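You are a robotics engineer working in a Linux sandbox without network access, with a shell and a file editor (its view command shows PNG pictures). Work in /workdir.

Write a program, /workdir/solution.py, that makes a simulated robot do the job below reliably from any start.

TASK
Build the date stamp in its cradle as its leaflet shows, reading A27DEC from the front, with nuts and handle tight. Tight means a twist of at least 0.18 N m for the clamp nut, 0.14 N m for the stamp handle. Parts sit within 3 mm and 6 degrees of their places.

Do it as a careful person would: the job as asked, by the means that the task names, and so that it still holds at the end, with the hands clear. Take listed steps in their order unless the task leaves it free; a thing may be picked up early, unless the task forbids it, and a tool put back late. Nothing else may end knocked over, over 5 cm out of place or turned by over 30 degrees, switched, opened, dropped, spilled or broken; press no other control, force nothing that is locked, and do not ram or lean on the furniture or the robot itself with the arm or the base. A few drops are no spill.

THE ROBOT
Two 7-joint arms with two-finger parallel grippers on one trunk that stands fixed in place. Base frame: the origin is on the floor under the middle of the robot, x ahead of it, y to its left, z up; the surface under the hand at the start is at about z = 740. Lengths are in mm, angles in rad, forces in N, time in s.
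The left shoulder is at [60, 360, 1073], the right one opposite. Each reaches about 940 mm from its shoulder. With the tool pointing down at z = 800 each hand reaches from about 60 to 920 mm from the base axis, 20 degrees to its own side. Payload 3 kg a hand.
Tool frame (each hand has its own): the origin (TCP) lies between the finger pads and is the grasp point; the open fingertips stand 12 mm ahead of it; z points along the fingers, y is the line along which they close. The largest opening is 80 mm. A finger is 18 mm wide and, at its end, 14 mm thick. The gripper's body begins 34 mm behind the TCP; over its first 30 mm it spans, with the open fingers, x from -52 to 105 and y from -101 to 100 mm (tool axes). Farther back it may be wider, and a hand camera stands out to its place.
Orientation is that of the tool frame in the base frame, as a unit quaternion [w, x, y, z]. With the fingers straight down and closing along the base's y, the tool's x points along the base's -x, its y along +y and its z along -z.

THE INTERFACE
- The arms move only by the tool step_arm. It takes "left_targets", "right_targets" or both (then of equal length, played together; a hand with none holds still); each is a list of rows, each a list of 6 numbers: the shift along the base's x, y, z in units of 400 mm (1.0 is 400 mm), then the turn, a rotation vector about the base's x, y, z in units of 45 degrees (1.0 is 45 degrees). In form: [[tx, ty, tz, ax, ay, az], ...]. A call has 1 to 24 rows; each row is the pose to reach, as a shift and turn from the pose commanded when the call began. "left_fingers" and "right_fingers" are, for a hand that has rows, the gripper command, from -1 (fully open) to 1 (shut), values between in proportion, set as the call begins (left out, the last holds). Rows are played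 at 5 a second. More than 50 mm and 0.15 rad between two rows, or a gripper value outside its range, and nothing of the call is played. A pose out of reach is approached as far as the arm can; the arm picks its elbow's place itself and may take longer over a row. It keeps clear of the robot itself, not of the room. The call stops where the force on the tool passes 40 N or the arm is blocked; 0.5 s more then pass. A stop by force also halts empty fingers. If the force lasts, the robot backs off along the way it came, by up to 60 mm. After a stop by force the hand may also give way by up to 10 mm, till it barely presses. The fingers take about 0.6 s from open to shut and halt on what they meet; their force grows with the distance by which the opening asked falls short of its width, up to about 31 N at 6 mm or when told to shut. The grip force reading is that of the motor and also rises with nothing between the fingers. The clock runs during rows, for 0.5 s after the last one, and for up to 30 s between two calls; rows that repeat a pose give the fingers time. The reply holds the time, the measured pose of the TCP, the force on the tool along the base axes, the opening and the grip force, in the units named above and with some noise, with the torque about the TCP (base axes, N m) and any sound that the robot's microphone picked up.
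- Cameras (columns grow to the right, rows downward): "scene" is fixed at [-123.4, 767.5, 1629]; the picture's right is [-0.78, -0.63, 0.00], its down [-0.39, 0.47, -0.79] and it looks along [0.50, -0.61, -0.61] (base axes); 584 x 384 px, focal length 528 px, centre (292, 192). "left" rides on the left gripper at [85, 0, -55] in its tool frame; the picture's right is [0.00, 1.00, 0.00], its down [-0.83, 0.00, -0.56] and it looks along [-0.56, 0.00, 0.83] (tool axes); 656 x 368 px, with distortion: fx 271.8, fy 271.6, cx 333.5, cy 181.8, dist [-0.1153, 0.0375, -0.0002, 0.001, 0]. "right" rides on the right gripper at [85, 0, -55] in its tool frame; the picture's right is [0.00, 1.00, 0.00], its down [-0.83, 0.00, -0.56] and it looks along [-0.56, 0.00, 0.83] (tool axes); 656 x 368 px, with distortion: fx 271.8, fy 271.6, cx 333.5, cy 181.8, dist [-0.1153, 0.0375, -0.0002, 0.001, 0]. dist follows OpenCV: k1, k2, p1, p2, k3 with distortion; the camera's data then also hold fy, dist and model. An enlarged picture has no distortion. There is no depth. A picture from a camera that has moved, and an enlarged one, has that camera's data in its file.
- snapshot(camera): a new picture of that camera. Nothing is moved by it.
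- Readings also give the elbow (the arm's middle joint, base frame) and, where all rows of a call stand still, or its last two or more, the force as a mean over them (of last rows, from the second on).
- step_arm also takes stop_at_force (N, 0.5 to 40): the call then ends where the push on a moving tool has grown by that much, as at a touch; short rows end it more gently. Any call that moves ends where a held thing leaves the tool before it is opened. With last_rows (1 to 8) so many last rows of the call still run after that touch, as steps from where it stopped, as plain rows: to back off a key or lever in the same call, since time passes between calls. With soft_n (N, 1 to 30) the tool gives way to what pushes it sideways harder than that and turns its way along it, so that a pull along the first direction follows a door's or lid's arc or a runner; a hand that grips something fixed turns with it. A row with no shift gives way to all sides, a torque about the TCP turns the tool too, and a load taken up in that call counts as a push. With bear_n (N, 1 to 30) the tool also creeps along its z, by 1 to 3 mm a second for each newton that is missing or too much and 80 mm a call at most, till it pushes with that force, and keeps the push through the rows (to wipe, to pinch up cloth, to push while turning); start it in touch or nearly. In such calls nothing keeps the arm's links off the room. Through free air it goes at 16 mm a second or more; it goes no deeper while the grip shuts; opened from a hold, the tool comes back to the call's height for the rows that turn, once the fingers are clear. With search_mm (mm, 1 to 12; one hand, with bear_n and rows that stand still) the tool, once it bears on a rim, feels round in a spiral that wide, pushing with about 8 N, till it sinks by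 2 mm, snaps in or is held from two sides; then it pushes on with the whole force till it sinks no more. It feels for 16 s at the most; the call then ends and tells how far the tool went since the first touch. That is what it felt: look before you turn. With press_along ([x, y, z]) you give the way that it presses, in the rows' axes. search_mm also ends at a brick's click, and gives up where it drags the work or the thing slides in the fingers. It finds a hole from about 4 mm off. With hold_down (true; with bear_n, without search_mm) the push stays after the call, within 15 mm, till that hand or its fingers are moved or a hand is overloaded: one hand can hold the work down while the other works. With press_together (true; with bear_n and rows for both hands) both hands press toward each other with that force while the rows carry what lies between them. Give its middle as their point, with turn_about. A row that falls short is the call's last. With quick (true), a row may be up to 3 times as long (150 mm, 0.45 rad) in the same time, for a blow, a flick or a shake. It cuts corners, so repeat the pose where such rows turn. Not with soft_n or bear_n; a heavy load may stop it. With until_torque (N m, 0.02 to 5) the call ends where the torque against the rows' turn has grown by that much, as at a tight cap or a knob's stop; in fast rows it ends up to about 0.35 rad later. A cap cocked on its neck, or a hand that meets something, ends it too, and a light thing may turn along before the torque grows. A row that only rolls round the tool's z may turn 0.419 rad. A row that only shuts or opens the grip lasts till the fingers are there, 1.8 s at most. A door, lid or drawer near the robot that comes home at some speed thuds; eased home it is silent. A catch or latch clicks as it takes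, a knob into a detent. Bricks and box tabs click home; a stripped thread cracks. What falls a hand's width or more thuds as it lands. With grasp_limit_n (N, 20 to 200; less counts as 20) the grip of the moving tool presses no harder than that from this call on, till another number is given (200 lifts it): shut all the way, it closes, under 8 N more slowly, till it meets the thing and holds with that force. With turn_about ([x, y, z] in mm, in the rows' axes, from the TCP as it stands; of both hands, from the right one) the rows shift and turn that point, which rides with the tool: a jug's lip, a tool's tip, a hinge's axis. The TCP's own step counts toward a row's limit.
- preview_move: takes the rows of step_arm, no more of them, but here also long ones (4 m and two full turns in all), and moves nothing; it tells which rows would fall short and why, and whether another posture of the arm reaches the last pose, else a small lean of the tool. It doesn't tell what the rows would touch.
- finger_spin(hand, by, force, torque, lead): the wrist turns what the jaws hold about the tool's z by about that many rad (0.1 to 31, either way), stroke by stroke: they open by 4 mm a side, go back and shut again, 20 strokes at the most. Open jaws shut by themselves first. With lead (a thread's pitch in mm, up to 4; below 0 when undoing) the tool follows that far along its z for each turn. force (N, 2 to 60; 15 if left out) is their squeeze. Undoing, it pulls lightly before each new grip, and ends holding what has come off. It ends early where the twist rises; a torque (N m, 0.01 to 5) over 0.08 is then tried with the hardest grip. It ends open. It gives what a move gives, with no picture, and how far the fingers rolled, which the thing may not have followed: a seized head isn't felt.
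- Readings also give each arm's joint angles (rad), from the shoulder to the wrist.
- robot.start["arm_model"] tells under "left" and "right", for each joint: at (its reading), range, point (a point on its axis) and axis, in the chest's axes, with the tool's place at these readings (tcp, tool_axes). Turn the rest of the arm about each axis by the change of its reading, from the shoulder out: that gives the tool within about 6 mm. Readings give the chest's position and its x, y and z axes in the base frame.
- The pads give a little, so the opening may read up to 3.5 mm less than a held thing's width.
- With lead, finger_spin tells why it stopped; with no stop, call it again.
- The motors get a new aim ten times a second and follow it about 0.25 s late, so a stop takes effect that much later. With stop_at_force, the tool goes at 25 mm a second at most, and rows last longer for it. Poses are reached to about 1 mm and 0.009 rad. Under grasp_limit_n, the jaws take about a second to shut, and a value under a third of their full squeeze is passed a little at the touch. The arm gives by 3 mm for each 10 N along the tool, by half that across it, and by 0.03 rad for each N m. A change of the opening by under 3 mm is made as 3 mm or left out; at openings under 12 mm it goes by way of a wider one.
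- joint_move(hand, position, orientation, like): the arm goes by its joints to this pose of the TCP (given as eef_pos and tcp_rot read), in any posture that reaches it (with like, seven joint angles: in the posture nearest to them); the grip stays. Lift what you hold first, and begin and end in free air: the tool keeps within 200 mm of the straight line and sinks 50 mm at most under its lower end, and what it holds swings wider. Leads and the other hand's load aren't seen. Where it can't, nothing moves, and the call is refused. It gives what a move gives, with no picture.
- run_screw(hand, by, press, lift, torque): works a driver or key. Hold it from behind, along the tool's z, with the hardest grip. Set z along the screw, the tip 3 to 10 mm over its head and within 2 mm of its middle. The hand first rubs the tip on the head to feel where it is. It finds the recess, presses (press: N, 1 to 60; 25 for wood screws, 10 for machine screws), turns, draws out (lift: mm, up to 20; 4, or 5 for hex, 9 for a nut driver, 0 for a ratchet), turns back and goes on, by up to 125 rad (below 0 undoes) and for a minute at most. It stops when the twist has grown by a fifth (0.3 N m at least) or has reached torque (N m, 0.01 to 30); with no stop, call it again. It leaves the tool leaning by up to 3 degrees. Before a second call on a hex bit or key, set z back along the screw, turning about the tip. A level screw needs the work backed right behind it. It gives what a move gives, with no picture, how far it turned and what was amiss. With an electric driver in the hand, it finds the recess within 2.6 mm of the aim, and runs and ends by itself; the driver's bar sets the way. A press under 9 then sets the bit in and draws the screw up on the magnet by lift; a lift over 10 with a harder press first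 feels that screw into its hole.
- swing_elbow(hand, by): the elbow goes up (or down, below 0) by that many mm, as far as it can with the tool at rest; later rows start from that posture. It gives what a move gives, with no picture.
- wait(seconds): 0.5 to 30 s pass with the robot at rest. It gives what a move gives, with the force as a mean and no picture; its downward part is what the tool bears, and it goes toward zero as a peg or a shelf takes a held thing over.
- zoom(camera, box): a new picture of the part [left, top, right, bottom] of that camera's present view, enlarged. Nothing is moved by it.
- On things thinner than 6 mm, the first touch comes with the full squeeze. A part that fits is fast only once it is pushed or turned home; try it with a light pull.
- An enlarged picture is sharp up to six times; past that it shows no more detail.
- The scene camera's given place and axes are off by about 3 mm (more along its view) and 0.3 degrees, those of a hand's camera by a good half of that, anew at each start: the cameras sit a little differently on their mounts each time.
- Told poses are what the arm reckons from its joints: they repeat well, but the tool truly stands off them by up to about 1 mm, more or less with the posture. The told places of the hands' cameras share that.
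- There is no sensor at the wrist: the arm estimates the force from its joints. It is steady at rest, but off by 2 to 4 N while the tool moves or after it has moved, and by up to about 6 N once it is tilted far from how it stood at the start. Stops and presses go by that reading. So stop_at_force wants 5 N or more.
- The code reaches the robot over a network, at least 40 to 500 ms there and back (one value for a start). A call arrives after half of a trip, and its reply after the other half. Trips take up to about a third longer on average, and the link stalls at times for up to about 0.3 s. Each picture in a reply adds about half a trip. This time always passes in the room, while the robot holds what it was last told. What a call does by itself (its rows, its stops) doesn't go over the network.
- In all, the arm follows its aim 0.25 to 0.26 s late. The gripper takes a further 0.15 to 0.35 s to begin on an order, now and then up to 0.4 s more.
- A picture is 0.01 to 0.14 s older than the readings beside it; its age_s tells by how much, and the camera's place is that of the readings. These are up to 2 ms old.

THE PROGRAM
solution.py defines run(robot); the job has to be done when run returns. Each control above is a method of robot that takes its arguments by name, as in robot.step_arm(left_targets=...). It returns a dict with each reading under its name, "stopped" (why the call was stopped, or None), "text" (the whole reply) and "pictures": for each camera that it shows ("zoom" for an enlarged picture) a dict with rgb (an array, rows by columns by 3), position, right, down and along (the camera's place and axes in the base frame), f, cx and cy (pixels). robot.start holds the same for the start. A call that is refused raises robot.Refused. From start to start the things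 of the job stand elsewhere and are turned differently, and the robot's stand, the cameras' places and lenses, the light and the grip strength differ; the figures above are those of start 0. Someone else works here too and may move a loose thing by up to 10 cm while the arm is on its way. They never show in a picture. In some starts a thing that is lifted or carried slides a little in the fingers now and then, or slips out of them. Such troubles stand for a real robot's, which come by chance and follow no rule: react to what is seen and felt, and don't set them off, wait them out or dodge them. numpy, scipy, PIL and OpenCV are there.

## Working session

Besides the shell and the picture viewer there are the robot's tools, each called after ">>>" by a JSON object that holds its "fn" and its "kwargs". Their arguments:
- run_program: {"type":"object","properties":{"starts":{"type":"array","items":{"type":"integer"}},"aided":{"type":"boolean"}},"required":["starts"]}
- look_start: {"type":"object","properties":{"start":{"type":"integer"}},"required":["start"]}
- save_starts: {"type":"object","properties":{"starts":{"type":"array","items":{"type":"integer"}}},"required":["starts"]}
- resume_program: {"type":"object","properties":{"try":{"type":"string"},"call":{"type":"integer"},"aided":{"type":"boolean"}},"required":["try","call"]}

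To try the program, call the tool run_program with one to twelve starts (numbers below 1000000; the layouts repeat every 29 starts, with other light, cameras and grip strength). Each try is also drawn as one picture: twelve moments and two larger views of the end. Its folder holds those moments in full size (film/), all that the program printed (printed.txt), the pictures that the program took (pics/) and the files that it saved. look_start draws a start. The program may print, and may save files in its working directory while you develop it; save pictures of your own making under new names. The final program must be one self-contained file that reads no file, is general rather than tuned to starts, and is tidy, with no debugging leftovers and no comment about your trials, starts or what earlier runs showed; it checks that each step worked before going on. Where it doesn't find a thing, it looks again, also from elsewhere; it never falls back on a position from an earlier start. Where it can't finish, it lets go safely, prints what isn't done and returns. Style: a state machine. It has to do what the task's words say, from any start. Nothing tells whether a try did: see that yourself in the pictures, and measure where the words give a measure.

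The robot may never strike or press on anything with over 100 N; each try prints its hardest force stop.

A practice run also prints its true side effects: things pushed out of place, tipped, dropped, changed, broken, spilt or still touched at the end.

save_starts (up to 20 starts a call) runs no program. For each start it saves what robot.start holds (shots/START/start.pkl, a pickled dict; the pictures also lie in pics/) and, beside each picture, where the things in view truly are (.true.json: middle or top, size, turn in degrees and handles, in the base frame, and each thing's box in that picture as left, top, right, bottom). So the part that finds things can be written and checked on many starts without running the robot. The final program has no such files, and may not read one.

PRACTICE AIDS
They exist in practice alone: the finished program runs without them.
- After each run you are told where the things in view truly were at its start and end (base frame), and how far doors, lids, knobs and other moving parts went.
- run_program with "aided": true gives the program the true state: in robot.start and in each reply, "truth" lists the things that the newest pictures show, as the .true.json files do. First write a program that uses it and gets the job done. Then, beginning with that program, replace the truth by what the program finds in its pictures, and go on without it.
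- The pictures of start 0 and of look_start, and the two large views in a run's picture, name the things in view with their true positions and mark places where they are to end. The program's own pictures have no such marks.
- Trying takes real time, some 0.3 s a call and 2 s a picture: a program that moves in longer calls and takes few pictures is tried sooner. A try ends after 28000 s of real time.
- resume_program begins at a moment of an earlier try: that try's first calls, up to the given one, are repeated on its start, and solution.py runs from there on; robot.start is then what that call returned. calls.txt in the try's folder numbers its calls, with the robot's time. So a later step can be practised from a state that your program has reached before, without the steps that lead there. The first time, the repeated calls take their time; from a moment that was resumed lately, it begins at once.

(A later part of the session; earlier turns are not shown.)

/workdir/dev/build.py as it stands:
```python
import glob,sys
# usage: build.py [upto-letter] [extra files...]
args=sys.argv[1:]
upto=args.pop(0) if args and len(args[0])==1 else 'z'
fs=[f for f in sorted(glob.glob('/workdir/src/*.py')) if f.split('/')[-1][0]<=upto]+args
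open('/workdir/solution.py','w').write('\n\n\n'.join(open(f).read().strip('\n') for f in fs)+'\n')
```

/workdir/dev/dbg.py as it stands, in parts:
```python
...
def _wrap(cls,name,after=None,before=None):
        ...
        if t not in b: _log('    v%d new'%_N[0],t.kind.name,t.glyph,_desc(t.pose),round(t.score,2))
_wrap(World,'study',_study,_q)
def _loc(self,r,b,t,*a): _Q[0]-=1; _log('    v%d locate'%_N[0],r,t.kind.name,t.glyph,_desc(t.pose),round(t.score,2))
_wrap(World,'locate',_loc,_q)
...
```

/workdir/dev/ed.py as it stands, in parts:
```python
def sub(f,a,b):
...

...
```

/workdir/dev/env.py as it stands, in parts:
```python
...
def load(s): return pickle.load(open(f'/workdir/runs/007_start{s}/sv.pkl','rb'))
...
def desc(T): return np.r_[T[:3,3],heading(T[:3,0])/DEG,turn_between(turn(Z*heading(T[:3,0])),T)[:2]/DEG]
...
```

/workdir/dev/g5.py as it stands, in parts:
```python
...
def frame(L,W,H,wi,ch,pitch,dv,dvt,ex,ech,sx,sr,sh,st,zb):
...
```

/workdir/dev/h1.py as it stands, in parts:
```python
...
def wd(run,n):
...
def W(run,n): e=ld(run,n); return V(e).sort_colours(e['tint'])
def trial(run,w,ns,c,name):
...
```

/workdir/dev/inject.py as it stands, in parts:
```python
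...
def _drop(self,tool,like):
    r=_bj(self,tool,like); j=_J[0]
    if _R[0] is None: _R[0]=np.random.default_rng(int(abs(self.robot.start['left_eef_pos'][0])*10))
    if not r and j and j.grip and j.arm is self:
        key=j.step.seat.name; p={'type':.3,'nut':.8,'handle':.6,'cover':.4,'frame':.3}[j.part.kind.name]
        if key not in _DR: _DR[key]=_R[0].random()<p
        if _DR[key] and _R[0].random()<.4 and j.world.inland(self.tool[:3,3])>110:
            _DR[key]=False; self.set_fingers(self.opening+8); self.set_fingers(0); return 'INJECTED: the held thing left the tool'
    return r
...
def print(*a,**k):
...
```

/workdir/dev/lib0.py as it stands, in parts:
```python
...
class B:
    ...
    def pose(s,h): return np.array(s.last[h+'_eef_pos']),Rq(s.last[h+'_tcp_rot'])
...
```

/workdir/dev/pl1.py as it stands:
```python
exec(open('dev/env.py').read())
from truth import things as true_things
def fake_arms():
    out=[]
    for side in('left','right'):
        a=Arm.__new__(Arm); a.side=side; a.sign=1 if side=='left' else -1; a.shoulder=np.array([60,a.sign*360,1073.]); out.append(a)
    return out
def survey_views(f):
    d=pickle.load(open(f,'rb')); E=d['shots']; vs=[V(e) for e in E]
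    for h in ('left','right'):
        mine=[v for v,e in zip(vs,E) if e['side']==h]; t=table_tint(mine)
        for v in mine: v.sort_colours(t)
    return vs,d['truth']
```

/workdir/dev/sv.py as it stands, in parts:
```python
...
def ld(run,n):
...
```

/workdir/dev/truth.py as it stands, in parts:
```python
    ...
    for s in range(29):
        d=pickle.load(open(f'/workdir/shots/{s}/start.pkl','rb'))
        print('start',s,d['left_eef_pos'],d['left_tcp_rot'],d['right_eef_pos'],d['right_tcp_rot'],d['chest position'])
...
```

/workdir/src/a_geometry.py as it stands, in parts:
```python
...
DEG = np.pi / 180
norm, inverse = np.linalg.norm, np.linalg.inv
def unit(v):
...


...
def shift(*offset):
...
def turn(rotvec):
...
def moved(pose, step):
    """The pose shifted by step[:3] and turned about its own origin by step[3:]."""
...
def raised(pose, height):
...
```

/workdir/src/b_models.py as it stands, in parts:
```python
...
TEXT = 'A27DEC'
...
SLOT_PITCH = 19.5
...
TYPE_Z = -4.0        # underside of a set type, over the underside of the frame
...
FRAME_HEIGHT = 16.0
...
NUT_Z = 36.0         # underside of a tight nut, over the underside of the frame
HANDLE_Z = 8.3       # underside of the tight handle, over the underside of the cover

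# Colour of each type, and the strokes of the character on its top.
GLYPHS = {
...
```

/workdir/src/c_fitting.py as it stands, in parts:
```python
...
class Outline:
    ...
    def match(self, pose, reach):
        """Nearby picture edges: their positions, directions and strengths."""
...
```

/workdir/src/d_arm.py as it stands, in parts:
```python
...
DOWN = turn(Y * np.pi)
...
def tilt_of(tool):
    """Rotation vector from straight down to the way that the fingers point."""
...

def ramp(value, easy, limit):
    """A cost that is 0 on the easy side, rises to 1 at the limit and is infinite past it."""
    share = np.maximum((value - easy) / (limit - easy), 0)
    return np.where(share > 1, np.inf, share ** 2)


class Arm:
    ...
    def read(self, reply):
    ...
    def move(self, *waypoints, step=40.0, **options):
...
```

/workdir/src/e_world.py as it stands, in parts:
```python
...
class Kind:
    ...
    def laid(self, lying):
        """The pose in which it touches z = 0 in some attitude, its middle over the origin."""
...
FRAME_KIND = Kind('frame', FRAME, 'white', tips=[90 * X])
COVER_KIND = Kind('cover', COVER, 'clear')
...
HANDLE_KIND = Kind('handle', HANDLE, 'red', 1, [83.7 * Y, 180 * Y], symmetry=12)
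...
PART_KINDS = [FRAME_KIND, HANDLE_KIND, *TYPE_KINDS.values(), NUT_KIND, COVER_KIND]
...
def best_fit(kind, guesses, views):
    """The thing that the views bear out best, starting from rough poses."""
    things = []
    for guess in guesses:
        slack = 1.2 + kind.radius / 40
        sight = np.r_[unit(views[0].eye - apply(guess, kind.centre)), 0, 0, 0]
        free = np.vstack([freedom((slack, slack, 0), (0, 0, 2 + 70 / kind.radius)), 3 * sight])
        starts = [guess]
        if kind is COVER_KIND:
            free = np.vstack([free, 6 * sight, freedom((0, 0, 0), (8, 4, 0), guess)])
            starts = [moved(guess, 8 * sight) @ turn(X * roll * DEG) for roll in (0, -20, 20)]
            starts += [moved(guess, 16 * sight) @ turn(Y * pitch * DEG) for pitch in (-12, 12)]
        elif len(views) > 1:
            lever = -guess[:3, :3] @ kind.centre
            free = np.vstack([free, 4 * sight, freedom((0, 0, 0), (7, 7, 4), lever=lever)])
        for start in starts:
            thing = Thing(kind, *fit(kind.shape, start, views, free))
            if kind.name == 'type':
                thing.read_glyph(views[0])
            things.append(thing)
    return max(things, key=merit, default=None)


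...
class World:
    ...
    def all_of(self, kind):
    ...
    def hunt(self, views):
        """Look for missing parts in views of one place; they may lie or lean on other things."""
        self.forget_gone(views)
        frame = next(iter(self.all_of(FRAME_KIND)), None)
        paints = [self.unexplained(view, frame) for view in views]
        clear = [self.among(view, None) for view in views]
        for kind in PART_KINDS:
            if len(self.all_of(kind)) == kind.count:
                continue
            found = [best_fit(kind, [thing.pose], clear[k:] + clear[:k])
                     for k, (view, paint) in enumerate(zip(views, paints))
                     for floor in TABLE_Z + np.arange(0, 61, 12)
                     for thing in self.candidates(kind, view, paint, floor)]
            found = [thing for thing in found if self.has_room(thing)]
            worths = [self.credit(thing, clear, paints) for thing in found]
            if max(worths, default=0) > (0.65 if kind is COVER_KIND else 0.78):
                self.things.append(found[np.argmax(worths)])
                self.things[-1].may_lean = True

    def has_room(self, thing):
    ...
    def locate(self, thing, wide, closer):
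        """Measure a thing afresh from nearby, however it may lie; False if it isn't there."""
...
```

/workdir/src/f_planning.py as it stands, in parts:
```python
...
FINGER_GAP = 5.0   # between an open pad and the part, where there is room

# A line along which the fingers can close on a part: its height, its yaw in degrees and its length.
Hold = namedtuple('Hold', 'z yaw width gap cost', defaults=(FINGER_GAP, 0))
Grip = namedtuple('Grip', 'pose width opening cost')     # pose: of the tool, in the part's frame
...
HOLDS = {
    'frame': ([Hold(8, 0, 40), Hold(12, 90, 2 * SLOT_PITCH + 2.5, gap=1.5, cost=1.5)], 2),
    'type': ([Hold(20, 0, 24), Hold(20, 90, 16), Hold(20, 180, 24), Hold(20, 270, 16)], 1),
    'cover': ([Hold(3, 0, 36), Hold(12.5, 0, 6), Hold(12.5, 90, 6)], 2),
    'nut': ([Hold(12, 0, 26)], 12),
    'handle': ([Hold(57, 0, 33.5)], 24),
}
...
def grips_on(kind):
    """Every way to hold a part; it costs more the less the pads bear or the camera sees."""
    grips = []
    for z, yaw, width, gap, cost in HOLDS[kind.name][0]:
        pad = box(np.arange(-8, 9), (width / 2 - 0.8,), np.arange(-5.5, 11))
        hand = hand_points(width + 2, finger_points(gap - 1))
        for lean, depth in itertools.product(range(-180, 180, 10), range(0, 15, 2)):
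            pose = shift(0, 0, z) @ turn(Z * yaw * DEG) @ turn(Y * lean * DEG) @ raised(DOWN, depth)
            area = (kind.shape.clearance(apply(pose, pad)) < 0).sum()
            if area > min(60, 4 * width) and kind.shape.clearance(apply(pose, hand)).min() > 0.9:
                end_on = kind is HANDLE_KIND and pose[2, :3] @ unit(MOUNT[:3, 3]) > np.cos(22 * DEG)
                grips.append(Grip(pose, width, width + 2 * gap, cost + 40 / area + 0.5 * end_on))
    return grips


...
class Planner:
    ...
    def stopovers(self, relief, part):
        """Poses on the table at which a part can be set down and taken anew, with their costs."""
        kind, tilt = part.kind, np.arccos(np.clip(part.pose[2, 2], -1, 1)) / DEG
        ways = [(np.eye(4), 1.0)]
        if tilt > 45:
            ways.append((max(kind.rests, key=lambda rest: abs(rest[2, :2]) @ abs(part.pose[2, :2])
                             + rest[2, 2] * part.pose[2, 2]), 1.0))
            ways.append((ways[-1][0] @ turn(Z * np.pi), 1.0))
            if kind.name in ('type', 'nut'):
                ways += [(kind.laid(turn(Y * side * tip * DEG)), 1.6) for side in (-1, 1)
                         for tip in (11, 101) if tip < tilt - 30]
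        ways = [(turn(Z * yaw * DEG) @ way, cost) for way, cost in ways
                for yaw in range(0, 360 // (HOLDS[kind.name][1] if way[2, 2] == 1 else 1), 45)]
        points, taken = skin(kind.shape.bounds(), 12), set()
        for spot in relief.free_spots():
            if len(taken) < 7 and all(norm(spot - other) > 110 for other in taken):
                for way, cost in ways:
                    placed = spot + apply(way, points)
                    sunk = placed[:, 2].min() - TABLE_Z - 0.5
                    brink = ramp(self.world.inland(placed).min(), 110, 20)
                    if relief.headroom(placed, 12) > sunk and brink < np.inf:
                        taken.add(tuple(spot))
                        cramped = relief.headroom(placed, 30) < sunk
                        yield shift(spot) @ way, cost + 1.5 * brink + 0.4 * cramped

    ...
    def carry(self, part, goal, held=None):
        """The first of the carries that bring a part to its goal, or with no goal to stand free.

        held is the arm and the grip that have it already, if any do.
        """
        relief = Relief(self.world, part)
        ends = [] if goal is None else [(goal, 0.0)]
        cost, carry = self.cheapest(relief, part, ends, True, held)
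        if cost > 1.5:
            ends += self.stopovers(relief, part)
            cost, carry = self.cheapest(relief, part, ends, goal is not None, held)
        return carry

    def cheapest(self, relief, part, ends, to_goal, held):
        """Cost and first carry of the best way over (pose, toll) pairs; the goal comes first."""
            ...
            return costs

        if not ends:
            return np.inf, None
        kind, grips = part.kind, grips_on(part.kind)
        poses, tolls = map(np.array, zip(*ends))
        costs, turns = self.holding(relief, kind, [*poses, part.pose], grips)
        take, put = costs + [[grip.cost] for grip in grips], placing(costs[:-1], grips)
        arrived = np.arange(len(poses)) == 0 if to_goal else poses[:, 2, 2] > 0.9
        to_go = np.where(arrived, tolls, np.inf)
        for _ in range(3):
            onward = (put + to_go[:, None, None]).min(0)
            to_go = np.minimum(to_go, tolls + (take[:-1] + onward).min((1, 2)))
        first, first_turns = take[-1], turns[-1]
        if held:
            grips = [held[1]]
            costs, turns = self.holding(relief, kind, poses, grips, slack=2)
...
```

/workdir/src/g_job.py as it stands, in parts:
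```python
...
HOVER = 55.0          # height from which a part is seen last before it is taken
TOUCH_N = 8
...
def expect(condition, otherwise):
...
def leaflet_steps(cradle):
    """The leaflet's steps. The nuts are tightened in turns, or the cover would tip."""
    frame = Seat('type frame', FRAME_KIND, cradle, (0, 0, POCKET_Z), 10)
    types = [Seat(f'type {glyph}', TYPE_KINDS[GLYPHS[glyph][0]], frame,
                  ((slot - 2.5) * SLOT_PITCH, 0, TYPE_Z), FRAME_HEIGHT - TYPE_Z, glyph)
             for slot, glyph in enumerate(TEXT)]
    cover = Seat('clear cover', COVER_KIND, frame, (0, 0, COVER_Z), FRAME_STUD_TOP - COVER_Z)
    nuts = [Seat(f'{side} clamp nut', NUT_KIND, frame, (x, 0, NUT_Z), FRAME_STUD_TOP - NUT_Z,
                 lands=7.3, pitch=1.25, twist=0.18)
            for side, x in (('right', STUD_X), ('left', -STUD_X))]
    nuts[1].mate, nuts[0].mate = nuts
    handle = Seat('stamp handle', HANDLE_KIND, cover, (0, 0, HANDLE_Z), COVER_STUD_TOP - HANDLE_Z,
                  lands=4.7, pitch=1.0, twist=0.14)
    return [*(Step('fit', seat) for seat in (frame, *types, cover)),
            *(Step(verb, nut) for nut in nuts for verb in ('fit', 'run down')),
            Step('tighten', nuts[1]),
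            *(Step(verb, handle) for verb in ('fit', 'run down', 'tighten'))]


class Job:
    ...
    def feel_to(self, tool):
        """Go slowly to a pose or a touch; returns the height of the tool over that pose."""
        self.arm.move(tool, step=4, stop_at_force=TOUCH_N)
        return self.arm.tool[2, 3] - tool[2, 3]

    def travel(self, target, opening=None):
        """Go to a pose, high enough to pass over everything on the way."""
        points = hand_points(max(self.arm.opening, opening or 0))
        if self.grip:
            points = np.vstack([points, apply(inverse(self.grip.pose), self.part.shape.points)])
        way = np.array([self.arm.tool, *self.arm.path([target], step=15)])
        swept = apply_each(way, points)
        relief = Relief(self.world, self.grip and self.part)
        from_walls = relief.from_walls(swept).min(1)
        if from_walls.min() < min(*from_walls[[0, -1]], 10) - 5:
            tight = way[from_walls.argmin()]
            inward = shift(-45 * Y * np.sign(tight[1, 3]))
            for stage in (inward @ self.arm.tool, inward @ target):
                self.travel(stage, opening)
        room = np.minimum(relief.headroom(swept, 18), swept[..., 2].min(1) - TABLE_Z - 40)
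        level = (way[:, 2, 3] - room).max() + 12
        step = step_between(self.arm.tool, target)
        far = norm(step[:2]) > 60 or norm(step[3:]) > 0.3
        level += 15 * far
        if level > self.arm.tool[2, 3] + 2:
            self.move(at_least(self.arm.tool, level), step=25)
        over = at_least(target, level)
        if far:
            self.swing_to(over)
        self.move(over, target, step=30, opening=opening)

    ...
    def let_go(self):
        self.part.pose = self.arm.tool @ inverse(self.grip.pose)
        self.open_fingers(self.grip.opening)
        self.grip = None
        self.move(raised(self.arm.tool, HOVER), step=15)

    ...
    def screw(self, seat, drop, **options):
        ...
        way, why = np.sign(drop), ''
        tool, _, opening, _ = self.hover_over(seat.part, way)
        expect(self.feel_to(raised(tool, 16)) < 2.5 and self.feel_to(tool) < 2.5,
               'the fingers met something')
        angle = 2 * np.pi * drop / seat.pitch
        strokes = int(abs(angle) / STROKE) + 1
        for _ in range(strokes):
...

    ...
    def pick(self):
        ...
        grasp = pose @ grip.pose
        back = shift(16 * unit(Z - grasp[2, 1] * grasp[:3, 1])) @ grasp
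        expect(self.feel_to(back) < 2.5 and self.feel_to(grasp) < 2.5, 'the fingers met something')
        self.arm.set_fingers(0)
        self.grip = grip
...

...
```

```bash
cd /workdir && cat dev/ed.py && python3 - <<'E'
exec(open('dev/ed.py').read())
sub('b',"HANDLE_Z = 8.3       # underside of the tight handle, over the underside of the cover\n",
"HANDLE_Z = 8.3       # underside of the tight handle, over the underside of the cover\nSLOTS = [((slot - 2.5) * SLOT_PITCH, 0, TYPE_Z) for slot in range(len(TEXT))]\n")
sub('g',"""frame,
                  ((slot - 2.5) * SLOT_PITCH, 0, TYPE_Z), FRAME_HEIGHT - TYPE_Z, glyph)
             for slot, glyph in enumerate(TEXT)]""","""frame, slot,
                  FRAME_HEIGHT - TYPE_Z, glyph) for slot, glyph in zip(SLOTS, TEXT)]""")
sub('e',"""            found = [thing for thing in found if self.has_room(thing)]
""","""            if frame and kind.name == 'type':   # in a slot it shows little but its character
                sunk = [best_fit(kind, [frame.pose @ shift(slot)], clear) for slot in SLOTS]
                found += [thing for thing in sunk if thing.glyph]
            found = [thing for thing in found if self.has_room(thing)]
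""")
sub('g',"self.arm.move(tool, step=4, stop_at_force=TOUCH_N)","self.arm.move(tool, step=2.5, stop_at_force=TOUCH_N)")
sub('f',"""# A line along which the fingers can close on a part: its height, its yaw in degrees and its length.
Hold = namedtuple('Hold', 'z yaw width gap cost', defaults=(FINGER_GAP, 0))""",
"""# A line along which the fingers can close on a part: the height of its middle, its length,
# and the turn in degrees that leads to it from the part's y.
Hold = namedtuple('Hold', 'z width turn gap cost', defaults=(0 * Z, FINGER_GAP, 0))""")
sub('f',"""    'frame': ([Hold(8, 0, 40), Hold(12, 90, 2 * SLOT_PITCH + 2.5, gap=1.5, cost=1.5)], 2),
    'type': ([Hold(20, 0, 24), Hold(20, 90, 16), Hold(20, 180, 24), Hold(20, 270, 16)], 1),
    'cover': ([Hold(3, 0, 36), Hold(12.5, 0, 6), Hold(12.5, 90, 6)], 2),
    'nut': ([Hold(12, 0, 26)], 12),
    'handle': ([Hold(57, 0, 33.5)], 24),""",
"""    'frame': ([Hold(8, 40), Hold(8, 16, 90 * X),
               Hold(12, 2 * SLOT_PITCH + 2.5, 90 * Z, gap=1.5, cost=1.5)], 2),
    'type': ([Hold(20, 24), Hold(20, 16, 90 * Z), Hold(20, 24, 180 * Z), Hold(20, 16, 270 * Z)], 1),
    'cover': ([Hold(3, 36), Hold(3.5, 7, 90 * X), Hold(12.5, 6), Hold(12.5, 6, 90 * Z)], 2),
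    'nut': ([Hold(12, 26)], 12),
    'handle': ([Hold(57, 33.5)], 24),""")
sub('f',"for z, yaw, width, gap, cost in","for z, width, line, gap, cost in")
sub('f',"range(0, 15, 2)):","range(0, 17, 2)):")
sub('f',"turn(Z * yaw * DEG) @ turn(Y * lean * DEG) @ raised(DOWN, depth)","turn(line * DEG) @ turn(Y * lean * DEG) @ raised(DOWN, depth)")
sub('f',"""                         for tip in (11, 101) if tip < tilt - 30]
""","""                         for tip in (11, 101) if tip < tilt - 30]
            elif kind is not HANDLE_KIND:   # left leaning, it falls flat
                ways.append((kind.laid(turn(X * 58 * DEG)), 1.0))
""")
sub('f',"else poses[:, 2, 2] > 0.9","else poses[:, 2, 2] > 0.5")
sub('d',"""def ramp(value""",'''def withdrawn(tool, distance):
    """A pose moved upward in the plane of its pads, so that they slide clear of a part."""
    return shift(distance * unit(Z - tool[2, 1] * tool[:3, 1])) @ tool


def ramp(value''')
sub('g',"""        back = shift(16 * unit(Z - grasp[2, 1] * grasp[:3, 1])) @ grasp
        expect(self.feel_to(back) < 2.5 and self.feel_to(grasp) < 2.5, 'the fingers met something')
""","""        self.reach_to(grasp)
""")
sub('g',"""        expect(self.feel_to(raised(tool, 16)) < 2.5 and self.feel_to(tool) < 2.5,
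               'the fingers met something')
""","""        self.reach_to(tool)
""")
sub('g',"""    def travel(self""",'''    def reach_to(self, grasp):
        """Bring the open fingers down on either side of a part."""
        for tool in (withdrawn(grasp, 16), grasp):
            expect(self.feel_to(tool) < 2.5, 'the fingers met something')

    def travel(self''')
sub('g',"self.move(raised(self.arm.tool, HOVER), step=15)","self.move(withdrawn(self.arm.tool, HOVER), step=15)")
E
python3 - <<'E'
s=open('/workdir/dev/dbg.py').read()
s=s.replace("_wrap(World,'study',_study,_q)","_wrap(World,'study',_study,_q)\n_wrap(World,'hunt',_study,_q)")
open('/workdir/dev/dbg.py','w').write(s)
E
cat > dev/t12.py <<'E'
import sys; sys.argv=sys.argv[:1]
exec(open('dev/h1.py').read())
for k in PART_KINDS: 
    g=grips_on(k); print(k.name,len(g),{w:sum(x.width==w for x in g) for w in {x.width for x in g}}, sum(abs(x.pose[:3,3]-[0,0,{'frame':8,'type':20,'cover':3,'nut':12,'handle':57}[k.name]]).max()>14.5 for x in g))
run='033_start13'; w=wd(run,137); trial(run,w,[137,138,139],np.array([685.4,-84.7,772.4]),'D')
E
python3 dev/t12.py; cat dev/pl2.py | head -30
```

```text
def sub(f,a,b):
    import glob
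    f=glob.glob('/workdir/src/'+f+'*')[0] if len(f)==1 else f
    s=open(f).read(); assert s.count(a)==1,(f,a,s.count(a)); open(f,'w').write(s.replace(a,b))

def cut(f,a,b,new):
    import glob
    f=glob.glob('/workdir/src/'+f+'*')[0]; s=open(f).read(); assert s.count(a)==1,(a,s.count(a)); i=s.index(a); j=s.index(b,i); open(f,'w').write(s[:i]+new+s[j:])
frame 184 {40: 105, 16: 42, 41.5: 37} 10
handle 183 {33.5: 183} 0
type 1276 {24: 628, 16: 648} 60
type 1276 {24: 628, 16: 648} 60
type 1276 {24: 628, 16: 648} 60
nut 216 {26: 216} 0
cover 132 {36: 92, 6: 4, 7: 36} 24
13 D  type err 4.3 tilt 3 z 776 sc 0.65 cr 1.07 | false 0.00 2s
exec(open('dev/pl1.py').read())
def true_world(s):
    w=World(); T=true_things(s)
    cs=[]
    for t in T:
        off={'letter holder':(4,264),'figure holder':(-116,264),'cover rest':(-36,-271)}.get(t['name'])
        if off and ((np.subtract(t['centre'][:2],off)-(586,-74))%50==0).all(): cs.append(np.subtract(t['centre'][:2],off))
    c=np.median(cs,0) if s!=22 else np.array([586,-24]); w.table=np.array([[c[0]-243,c[1]-566],[c[0]+415,c[1]+566]]).astype(int)
    w.things=[Thing(CRADLE_KIND,shift(*c,740)@turn(-Z*np.pi/2)),Thing(LEAFLET_KIND,shift(c[0]+175,c[1]+20,740)@turn(-Z*np.pi/2))]
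    for t in T:
        n=t['name']; g=GL.get(n[:-5])
        kind=TYPE_KINDS[GLYPHS[g][0]] if g else KINDS[2] if n=='letter holder' else KINDS[3] if n=='figure holder' else next(k for k in KINDS if n.endswith(k.name))
        ax=X if kind is COVER_KIND and t['tilt']>8 else Y
        th=Thing(kind,shift(t['centre'])@turn(Z*t['yaw']*DEG)@turn(ax*t['tilt']*DEG)@shift(-kind.shape.middle)); th.glyph=g
        if kind is HANDLE_KIND and t['tilt']>45: th.pose=shift(*t['centre'][:2],740)@turn(Z*(t['yaw']+HY)*DEG)@kind.rests[1]
        th.settle(th.centre+Z); w.things.append(th)
    return w
HY=0
def run(s,show=True):
    w=true_world(s); P=Planner(w,fake_arms()); F=w.things[0].pose@shift(0,0,POCKET_Z); out=[]; t0=time.time(); n=0
    cover=w.all_of(COVER_KIND)[0]; todo=[]
    loc=apply(inverse(w.things[0].pose)@cover.pose,COVER.points)
    if (abs(loc[:,:2])<(110,42)).all(1).any(): todo.append(('x',cover,None))
    ghosts=[Thing(FRAME_KIND,F),Thing(COVER_KIND,F@shift(0,0,28)),Thing(NUT_KIND,F@shift(73,0,35)),Thing(NUT_KIND,F@shift(-73,0,35))]
    todo+=[('x'+(t.glyph or t.kind.name[0]),t,None) for t in w.things if t.kind.name in('type','nut','handle') and (t.glyph or 'A') in TEXT and norm(t.centre-F[:3,3])<220 and P.hemmed_in(t,ghosts)]
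    todo+=[('F',w.all_of(FRAME_KIND)[0],F)]+[(g,next(t for t in w.things if t.glyph==g),F@shift((i-2.5)*SLOT_PITCH,0,TYPE_Z)) for i,g in enumerate(TEXT) if any(t.glyph==g for t in w.things)]+[('c',cover,F@shift(0,0,COVER_Z))]
    todo+=[('n',t,F@shift(x,0,35)) for t,x in zip(w.all_of(NUT_KIND),(-73,73))]+[('h',w.all_of(HANDLE_KIND)[0],F@shift(0,0,35))]
    for name,part,goal in todo:
        txt=name+':'
        for i in range(5):
```

```bash
cd /workdir && python3 - <<'E'
exec(open('dev/ed.py').read())
sub('f',"""        \"\"\"The first of the carries that bring a part to its goal, or with no goal to stand free.
""","""        \"\"\"The first of the carries that bring a part to its goal, or else to stand free.
""")
sub('f',"""            cost, carry = self.cheapest(relief, part, ends, goal is not None, held)
        return carry
""","""            cost, carry = self.cheapest(relief, part, ends, goal is not None, held)
        return carry if carry or goal is None else self.carry(part, None, held)
""")
E
cat dev/pl1.py | head -20; cat > dev/t12.py <<'E'
import sys; sys.argv=sys.argv[:1]
exec(open('dev/h1.py').read()); exec(open('dev/pl1.py').read())
run='033_start12'; w=wd(run,118); P=Planner(w,fake_arms()); c=w.all_of(COVER_KIND)[0]; F=w.all_of(FRAME_KIND)[0]
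def show(r): print(r and (r.arm.side,r.grip.width,r.grip.pose[:3,3],desc(r.start@r.grip.pose),[round(norm(tilt_of(p@r.grip.pose))/DEG) for p in (r.start,r.end)],desc(r.end),r.final))
print(desc(c.pose)); t0=time.time(); r=P.carry(c,F.pose@shift(0,0,28)); show(r); print(time.time()-t0)
if r: c.pose=r.start; show(P.carry(c,F.pose@shift(0,0,28),(r.arm,r.grip)))
for yaw in (0,45,90,135,180,270):
    c.pose=shift(520,-250,740)@turn(Z*yaw*DEG)@COVER_KIND.laid(turn(X*90*DEG)); show(P.carry(c,F.pose@shift(0,0,28)))
w.things=[t for t in w.things if t.kind.name not in('type','cover')]; G=F.pose
for yaw in (0,45,90,135,180,270):
    F.pose=shift(520,-200,740)@turn(Z*yaw*DEG)@FRAME_KIND.rests[1]; show(P.carry(F,G))
E
python3 dev/t12.py
```

```text
exec(open('dev/env.py').read())
from truth import things as true_things
def fake_arms():
    out=[]
    for side in('left','right'):
        a=Arm.__new__(Arm); a.side=side; a.sign=1 if side=='left' else -1; a.shoulder=np.array([60,a.sign*360,1073.]); out.append(a)
    return out
def survey_views(f):
    d=pickle.load(open(f,'rb')); E=d['shots']; vs=[V(e) for e in E]
    for h in ('left','right'):
        mine=[v for v,e in zip(vs,E) if e['side']==h]; t=table_tint(mine)
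        for v in mine: v.sort_colours(t)
    return vs,d['truth']
[561.28   0.03 758.83  78.5  -18.04 -89.17]
('left', 7, array([-2.78, 15.76,  3.5 ]), array([ 558.13,    3.47,  774.53, -101.67,   35.94,  174.69]), [10, 33], array([ 508.79, -156.  ,  755.26,   90.  ,    0.  ,   58.  ]), False)
1.4597723484039307
('left', 7, array([-2.78, 15.76,  3.5 ]), array([ 558.13,    3.47,  774.53, -101.67,   35.94,  174.69]), [10, 33], array([ 508.79, -156.  ,  755.26,   90.  ,    0.  ,   58.  ]), False)
('right', 7, array([ -5.47, -15.04,   3.5 ]), array([ 525.47, -245.  ,  773.04,   -0.  ,  177.27,   -0.  ]), [20, 37], array([508.79,   0.  , 755.26, -90.  ,   0.  ,  58.  ]), False)
None
('right', 7, array([  2.78, -15.76,   3.5 ]), array([ 515.  , -252.78,  773.76,   90.  ,    0.  ,  179.32]), [10, 33], array([540.  , 100.79, 755.26,  -0.  , -58.  ,   0.  ]), False)
('right', 7, array([-2.78, 15.76,  3.5 ]), array([ 518.43, -255.5 ,  773.76,  135.  , -126.79,  126.79]), [10, 33], array([540.  , 100.79, 755.26, 180.  , -58.  ,   0.  ]), False)
('right', 7, array([-2.78, 15.76,  3.5 ]), array([ 522.78, -255.  ,  773.76,  180.  , -179.32,    0.  ]), [10, 33], array([540.  , 100.79, 755.26, 180.  , -58.  ,   0.  ]), False)
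('right', 7, array([ -2.78, -15.76,   3.5 ]), array([ 525.  , -252.78,  773.76,  -90.  ,    0.  ,  179.32]), [10, 33], array([508.79,   0.  , 755.26, -90.  ,   0.  ,  58.  ]), False)
('left', 16, array([  2.78, -15.76,   8.  ]), array([ 517.22, -186.  ,  775.76,   -0.  ,  179.32,   -0.  ]), [10, 33], array([ 497.34, -156.  ,  756.96,  -90.  ,    0.  ,   58.  ]), np.False_)
('left', 16, array([  2.78, -15.76,   8.  ]), array([ 508.14, -192.07,  775.76,   45.  ,  126.79,  126.79]), [10, 33], array([ 497.34, -156.  ,  756.96,  -90.  ,    0.  ,   58.  ]), np.False_)
('left', 16, array([  2.78, -15.76,   8.  ]), array([ 506.  , -202.78,  775.76,   90.  ,    0.  ,  179.32]), [10, 33], array([ 497.34, -156.  ,  756.96,  -90.  ,    0.  ,   58.  ]), np.False_)
('left', 16, array([-0., 14.,  8.]), array([ 510.1 , -209.9 ,  774.  ,  135.  , -127.28,  127.28]), [0, 32], array([ 497.34, -156.  ,  756.96,   90.  ,    0.  ,   58.  ]), np.False_)
('left', 16, array([-0., 16.,  8.]), array([ 520., -214.,  776.,  180., -180.,    0.]), [0, 32], array([ 497.34, -156.  ,  756.96,   90.  ,    0.  ,   58.  ]), np.False_)
('right', 16, array([ -5.47, -15.04,   8.  ]), array([ 534.  , -205.47,  775.04,  -90.  ,    0.  ,  177.27]), [20, 37], array([497.34,   0.  , 756.96, -90.  ,   0.  ,  58.  ]), np.False_)
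```

```bash
cd /workdir && python3 - <<'E'
exec(open('dev/ed.py').read())
sub('e',"""for pitch in (-12, 12)]
""","""for pitch in (-12, 12)]
            if len(views) > 1:
                starts += [moved(guess, 6 * sight) @ turn(X * roll * DEG) for roll in (-90, 90)]
""")
E
cat > dev/t14.py <<'E'
import sys,re; args=sys.argv[1:]; sys.argv=sys.argv[:1]
exec(open('dev/h1.py').read())
_bf=best_fit; _m=merit; L=[]
def merit(t): L.append(t); return _m(t)
for d in sorted(sum((glob.glob('runs/%s*'%a) for a in args),[])):
    run=d[5:]
    for l in open(d+'/trace.txt'):
        m=re.match(r'    v(\d+) locate (\w+) cover None (.*)',l)
        if not m: continue
        n=int(m[1]); e=ld(run,n); w=wd(run,n); c=w.all_of(COVER_KIND)
        if not c: continue
        c=c[0]; L.clear(); ok=w.locate(c,W(run,n-1),[V(ld(run,n-2)),V(e)])
        edge=max([_m(t) for t in L if t.pose[2,2]<.5],default=0); flat=max([_m(t) for t in L if t.pose[2,2]>=.5],default=0)
        print(run,n,m[2],m[3][:42],'->',ok,c.pose[:3,3].round(1),round(np.arccos(min(1,c.pose[2,2]))/DEG),'edge %.2f flat %.2f'%(edge,flat),flush=True)
E
(python3 dev/t14.py 033 > /tmp/a.txt &  python3 dev/t14.py 031 > /tmp/b.txt; wait); cat /tmp/a.txt /tmp/b.txt | cut -c1-140
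```

```text
033_start10 18 True [ 600.2 -102.1  753.4   58.3    0.7] 0.44 -> True [ 600.2 -102.1  753.4] 1 edge 0.09 flat 0.51
033_start10 121 True [678.2  85.8 757.2 136.9  11.8] 0.54 -> True [678.2  85.8 757.2] 12 edge 0.37 flat 0.61
033_start11 114 True [ 522.2 -221.9  745.3  167.9    2.7] 0.53 -> True [ 522.2 -221.9  745.3] 3 edge 0.20 flat 0.60
033_start12 96 True [484.5 -75.8 740.4   8.7   0.2] 0.65 -> True [484.5 -75.8 740.4] 0 edge -0.01 flat 0.72
033_start12 101 False [484.5 -75.8 740.4   8.7   0.2] 0.65 -> False [484.5 -75.8 740.4] 0 edge -0.36 flat 0.11
033_start12 108 True [493.5  -8.9 741.7   0.5   0.3] 0.65 -> True [493.5  -8.9 741.7] 0 edge 0.02 flat 0.72
033_start12 117 True [561.3   0.  758.8  78.5  91. ] 0.54 -> True [561.3   0.  758.8] 91 edge 0.54 flat 0.38
033_start12 121 True [560.8   0.2 758.3  78.6  89.5] 0.52 -> True [560.8   0.2 758.3] 90 edge 0.52 flat 0.42
033_start12 125 True [561.3   0.2 758.   78.5  89.7] 0.51 -> True [561.3   0.2 758. ] 90 edge 0.51 flat 0.40
033_start12 129 True [561.8  -0.4 763.8  78.5  78. ] 0.47 -> True [561.8  -0.4 763.8] 78 edge 0.48 flat 0.41
033_start12 133 True [562.8   0.1 770.7  78.4 100.2] 0.45 -> True [562.8   0.1 770.7] 100 edge 0.45 flat 0.42
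033_start12 137 False [562.8   0.1 770.7  78.4 100.2] 0.45 -> False [562.8   0.1 770.7] 100 edge 0.34 flat 0.41
033_start12 152 False [569.    5.3 752.8  80.8  13.6] 0.46 -> False [569.    5.3 752.8] 14 edge 0.08 flat 0.32
033_start12 159 True [555.5 -14.8 755.   78.5   0.3] 0.36 -> True [555.5 -14.8 755. ] 0 edge 0.33 flat 0.43
033_start13 23 True [ 683.8 -260.1  753.1   79.5    0.3] 0.55 -> True [ 683.8 -260.1  753.1] 0 edge 0.23 flat 0.62
033_start6 124 True [ 568.6 -251.3  753.6   87.9   12.1] 0.45 -> True [ 568.6 -251.3  753.6] 12 edge 0.04 flat 0.52
033_start6 129 True [ 569.2 -254.8  753.4  -91.9    4.6] 0.56 -> True [ 569.2 -254.8  753.4] 5 edge 0.02 flat 0.63
033_start9 113 True [ 490.8 -150.1  742.1   71.     1.2] 0.62 -> True [ 490.8 -150.1  742.1] 1 edge -0.01 flat 0.69
033_start9 153 True [631.5 -75.1 787.4  89.3  26.3] 0.57 -> True [631.5 -75.1 787.4] 26 edge 0.51 flat 0.63
033_start9 158 True [638.7 -74.8 786.1 -90.1   0.2] 0.61 -> True [638.7 -74.8 786.1] 0 edge 0.52 flat 0.68
031_start16 18 True [679.8  -5.5 751.  145.7   7.3] 0.53 -> True [679.8  -5.5 751. ] 7 edge -0.05 flat 0.60
031_start16 97 True [ 624.9 -167.6  741.4   89.8    0.4] 0.54 -> True [ 624.9 -167.6  741.4] 0 edge -0.02 flat 0.61
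031_start19 93 True [ 611.7 -396.5  741.2  150.8    0.8] 0.55 -> True [ 611.7 -396.5  741.2] 1 edge -0.05 flat 0.62
031_start21 29 True [ 680.6 -138.5  752.3  104.    10.9] 0.53 -> True [ 680.6 -138.5  752.3] 11 edge -0.04 flat 0.59
031_start21 111 True [ 768.2 -240.   742.    90.     0.2] 0.5 -> True [ 768.2 -240.   742. ] 0 edge 0.35 flat 0.57
031_start22 78 True [ 564.8 -367.4  749.9   72.1   23.6] 0.65 -> True [ 564.8 -367.4  749.9] 24 edge 0.35 flat 0.72
031_start25 23 True [ 714.1 -163.2  753.7   89.2    0.3] 0.5 -> True [ 714.1 -163.2  753.7] 0 edge 0.16 flat 0.57
031_start25 91 True [ 781.1 -347.5  741.6  134.7    0.4] 0.64 -> True [ 781.1 -347.5  741.6] 0 edge -0.22 flat 0.71
031_start26 78 True [ 683.  -261.6  748.6   79.4   20.8] 0.69 -> True [ 683.  -261.6  748.6] 21 edge 0.36 flat 0.76
031_start27 23 True [632.7 -57.5 747.3 129.8   5.2] 0.59 -> True [632.7 -57.5 747.3] 5 edge 0.30 flat 0.66
031_start27 105 True [ 648.1 -132.   741.    89.7    0.1] 0.51 -> True [ 648.1 -132.   741. ] 0 edge 0.09 flat 0.58
031_start36 83 True [ 614.9 -374.7  749.1   83.1   28.1] 0.62 -> True [ 614.9 -374.7  749.1] 28 edge 0.35 flat 0.68
031_start36 87 True [ 614.7 -374.4  748.9   83.1   28. ] 0.54 -> True [ 614.7 -374.4  748.9] 28 edge 0.27 flat 0.60
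```

```bash
cd /workdir && python3 - <<'E'
import pickle
k=[int(abs(pickle.load(open(f'shots/{s}/start.pkl','rb'))['left_eef_pos'][0])*10) for s in (12,13)]
print(k)
s=open('dev/inject.py').read().replace("if not r and j and","if int(abs(self.robot.start['left_eef_pos'][0])*10) in %r and not r and j and"%k)
open('dev/inject2.py','w').write(s)
E
python3 dev/build.py dev/dbg.py dev/inject2.py; python3 -c "import ast;ast.parse(open('solution.py').read())"
```

```text
[4961, 6305]
```

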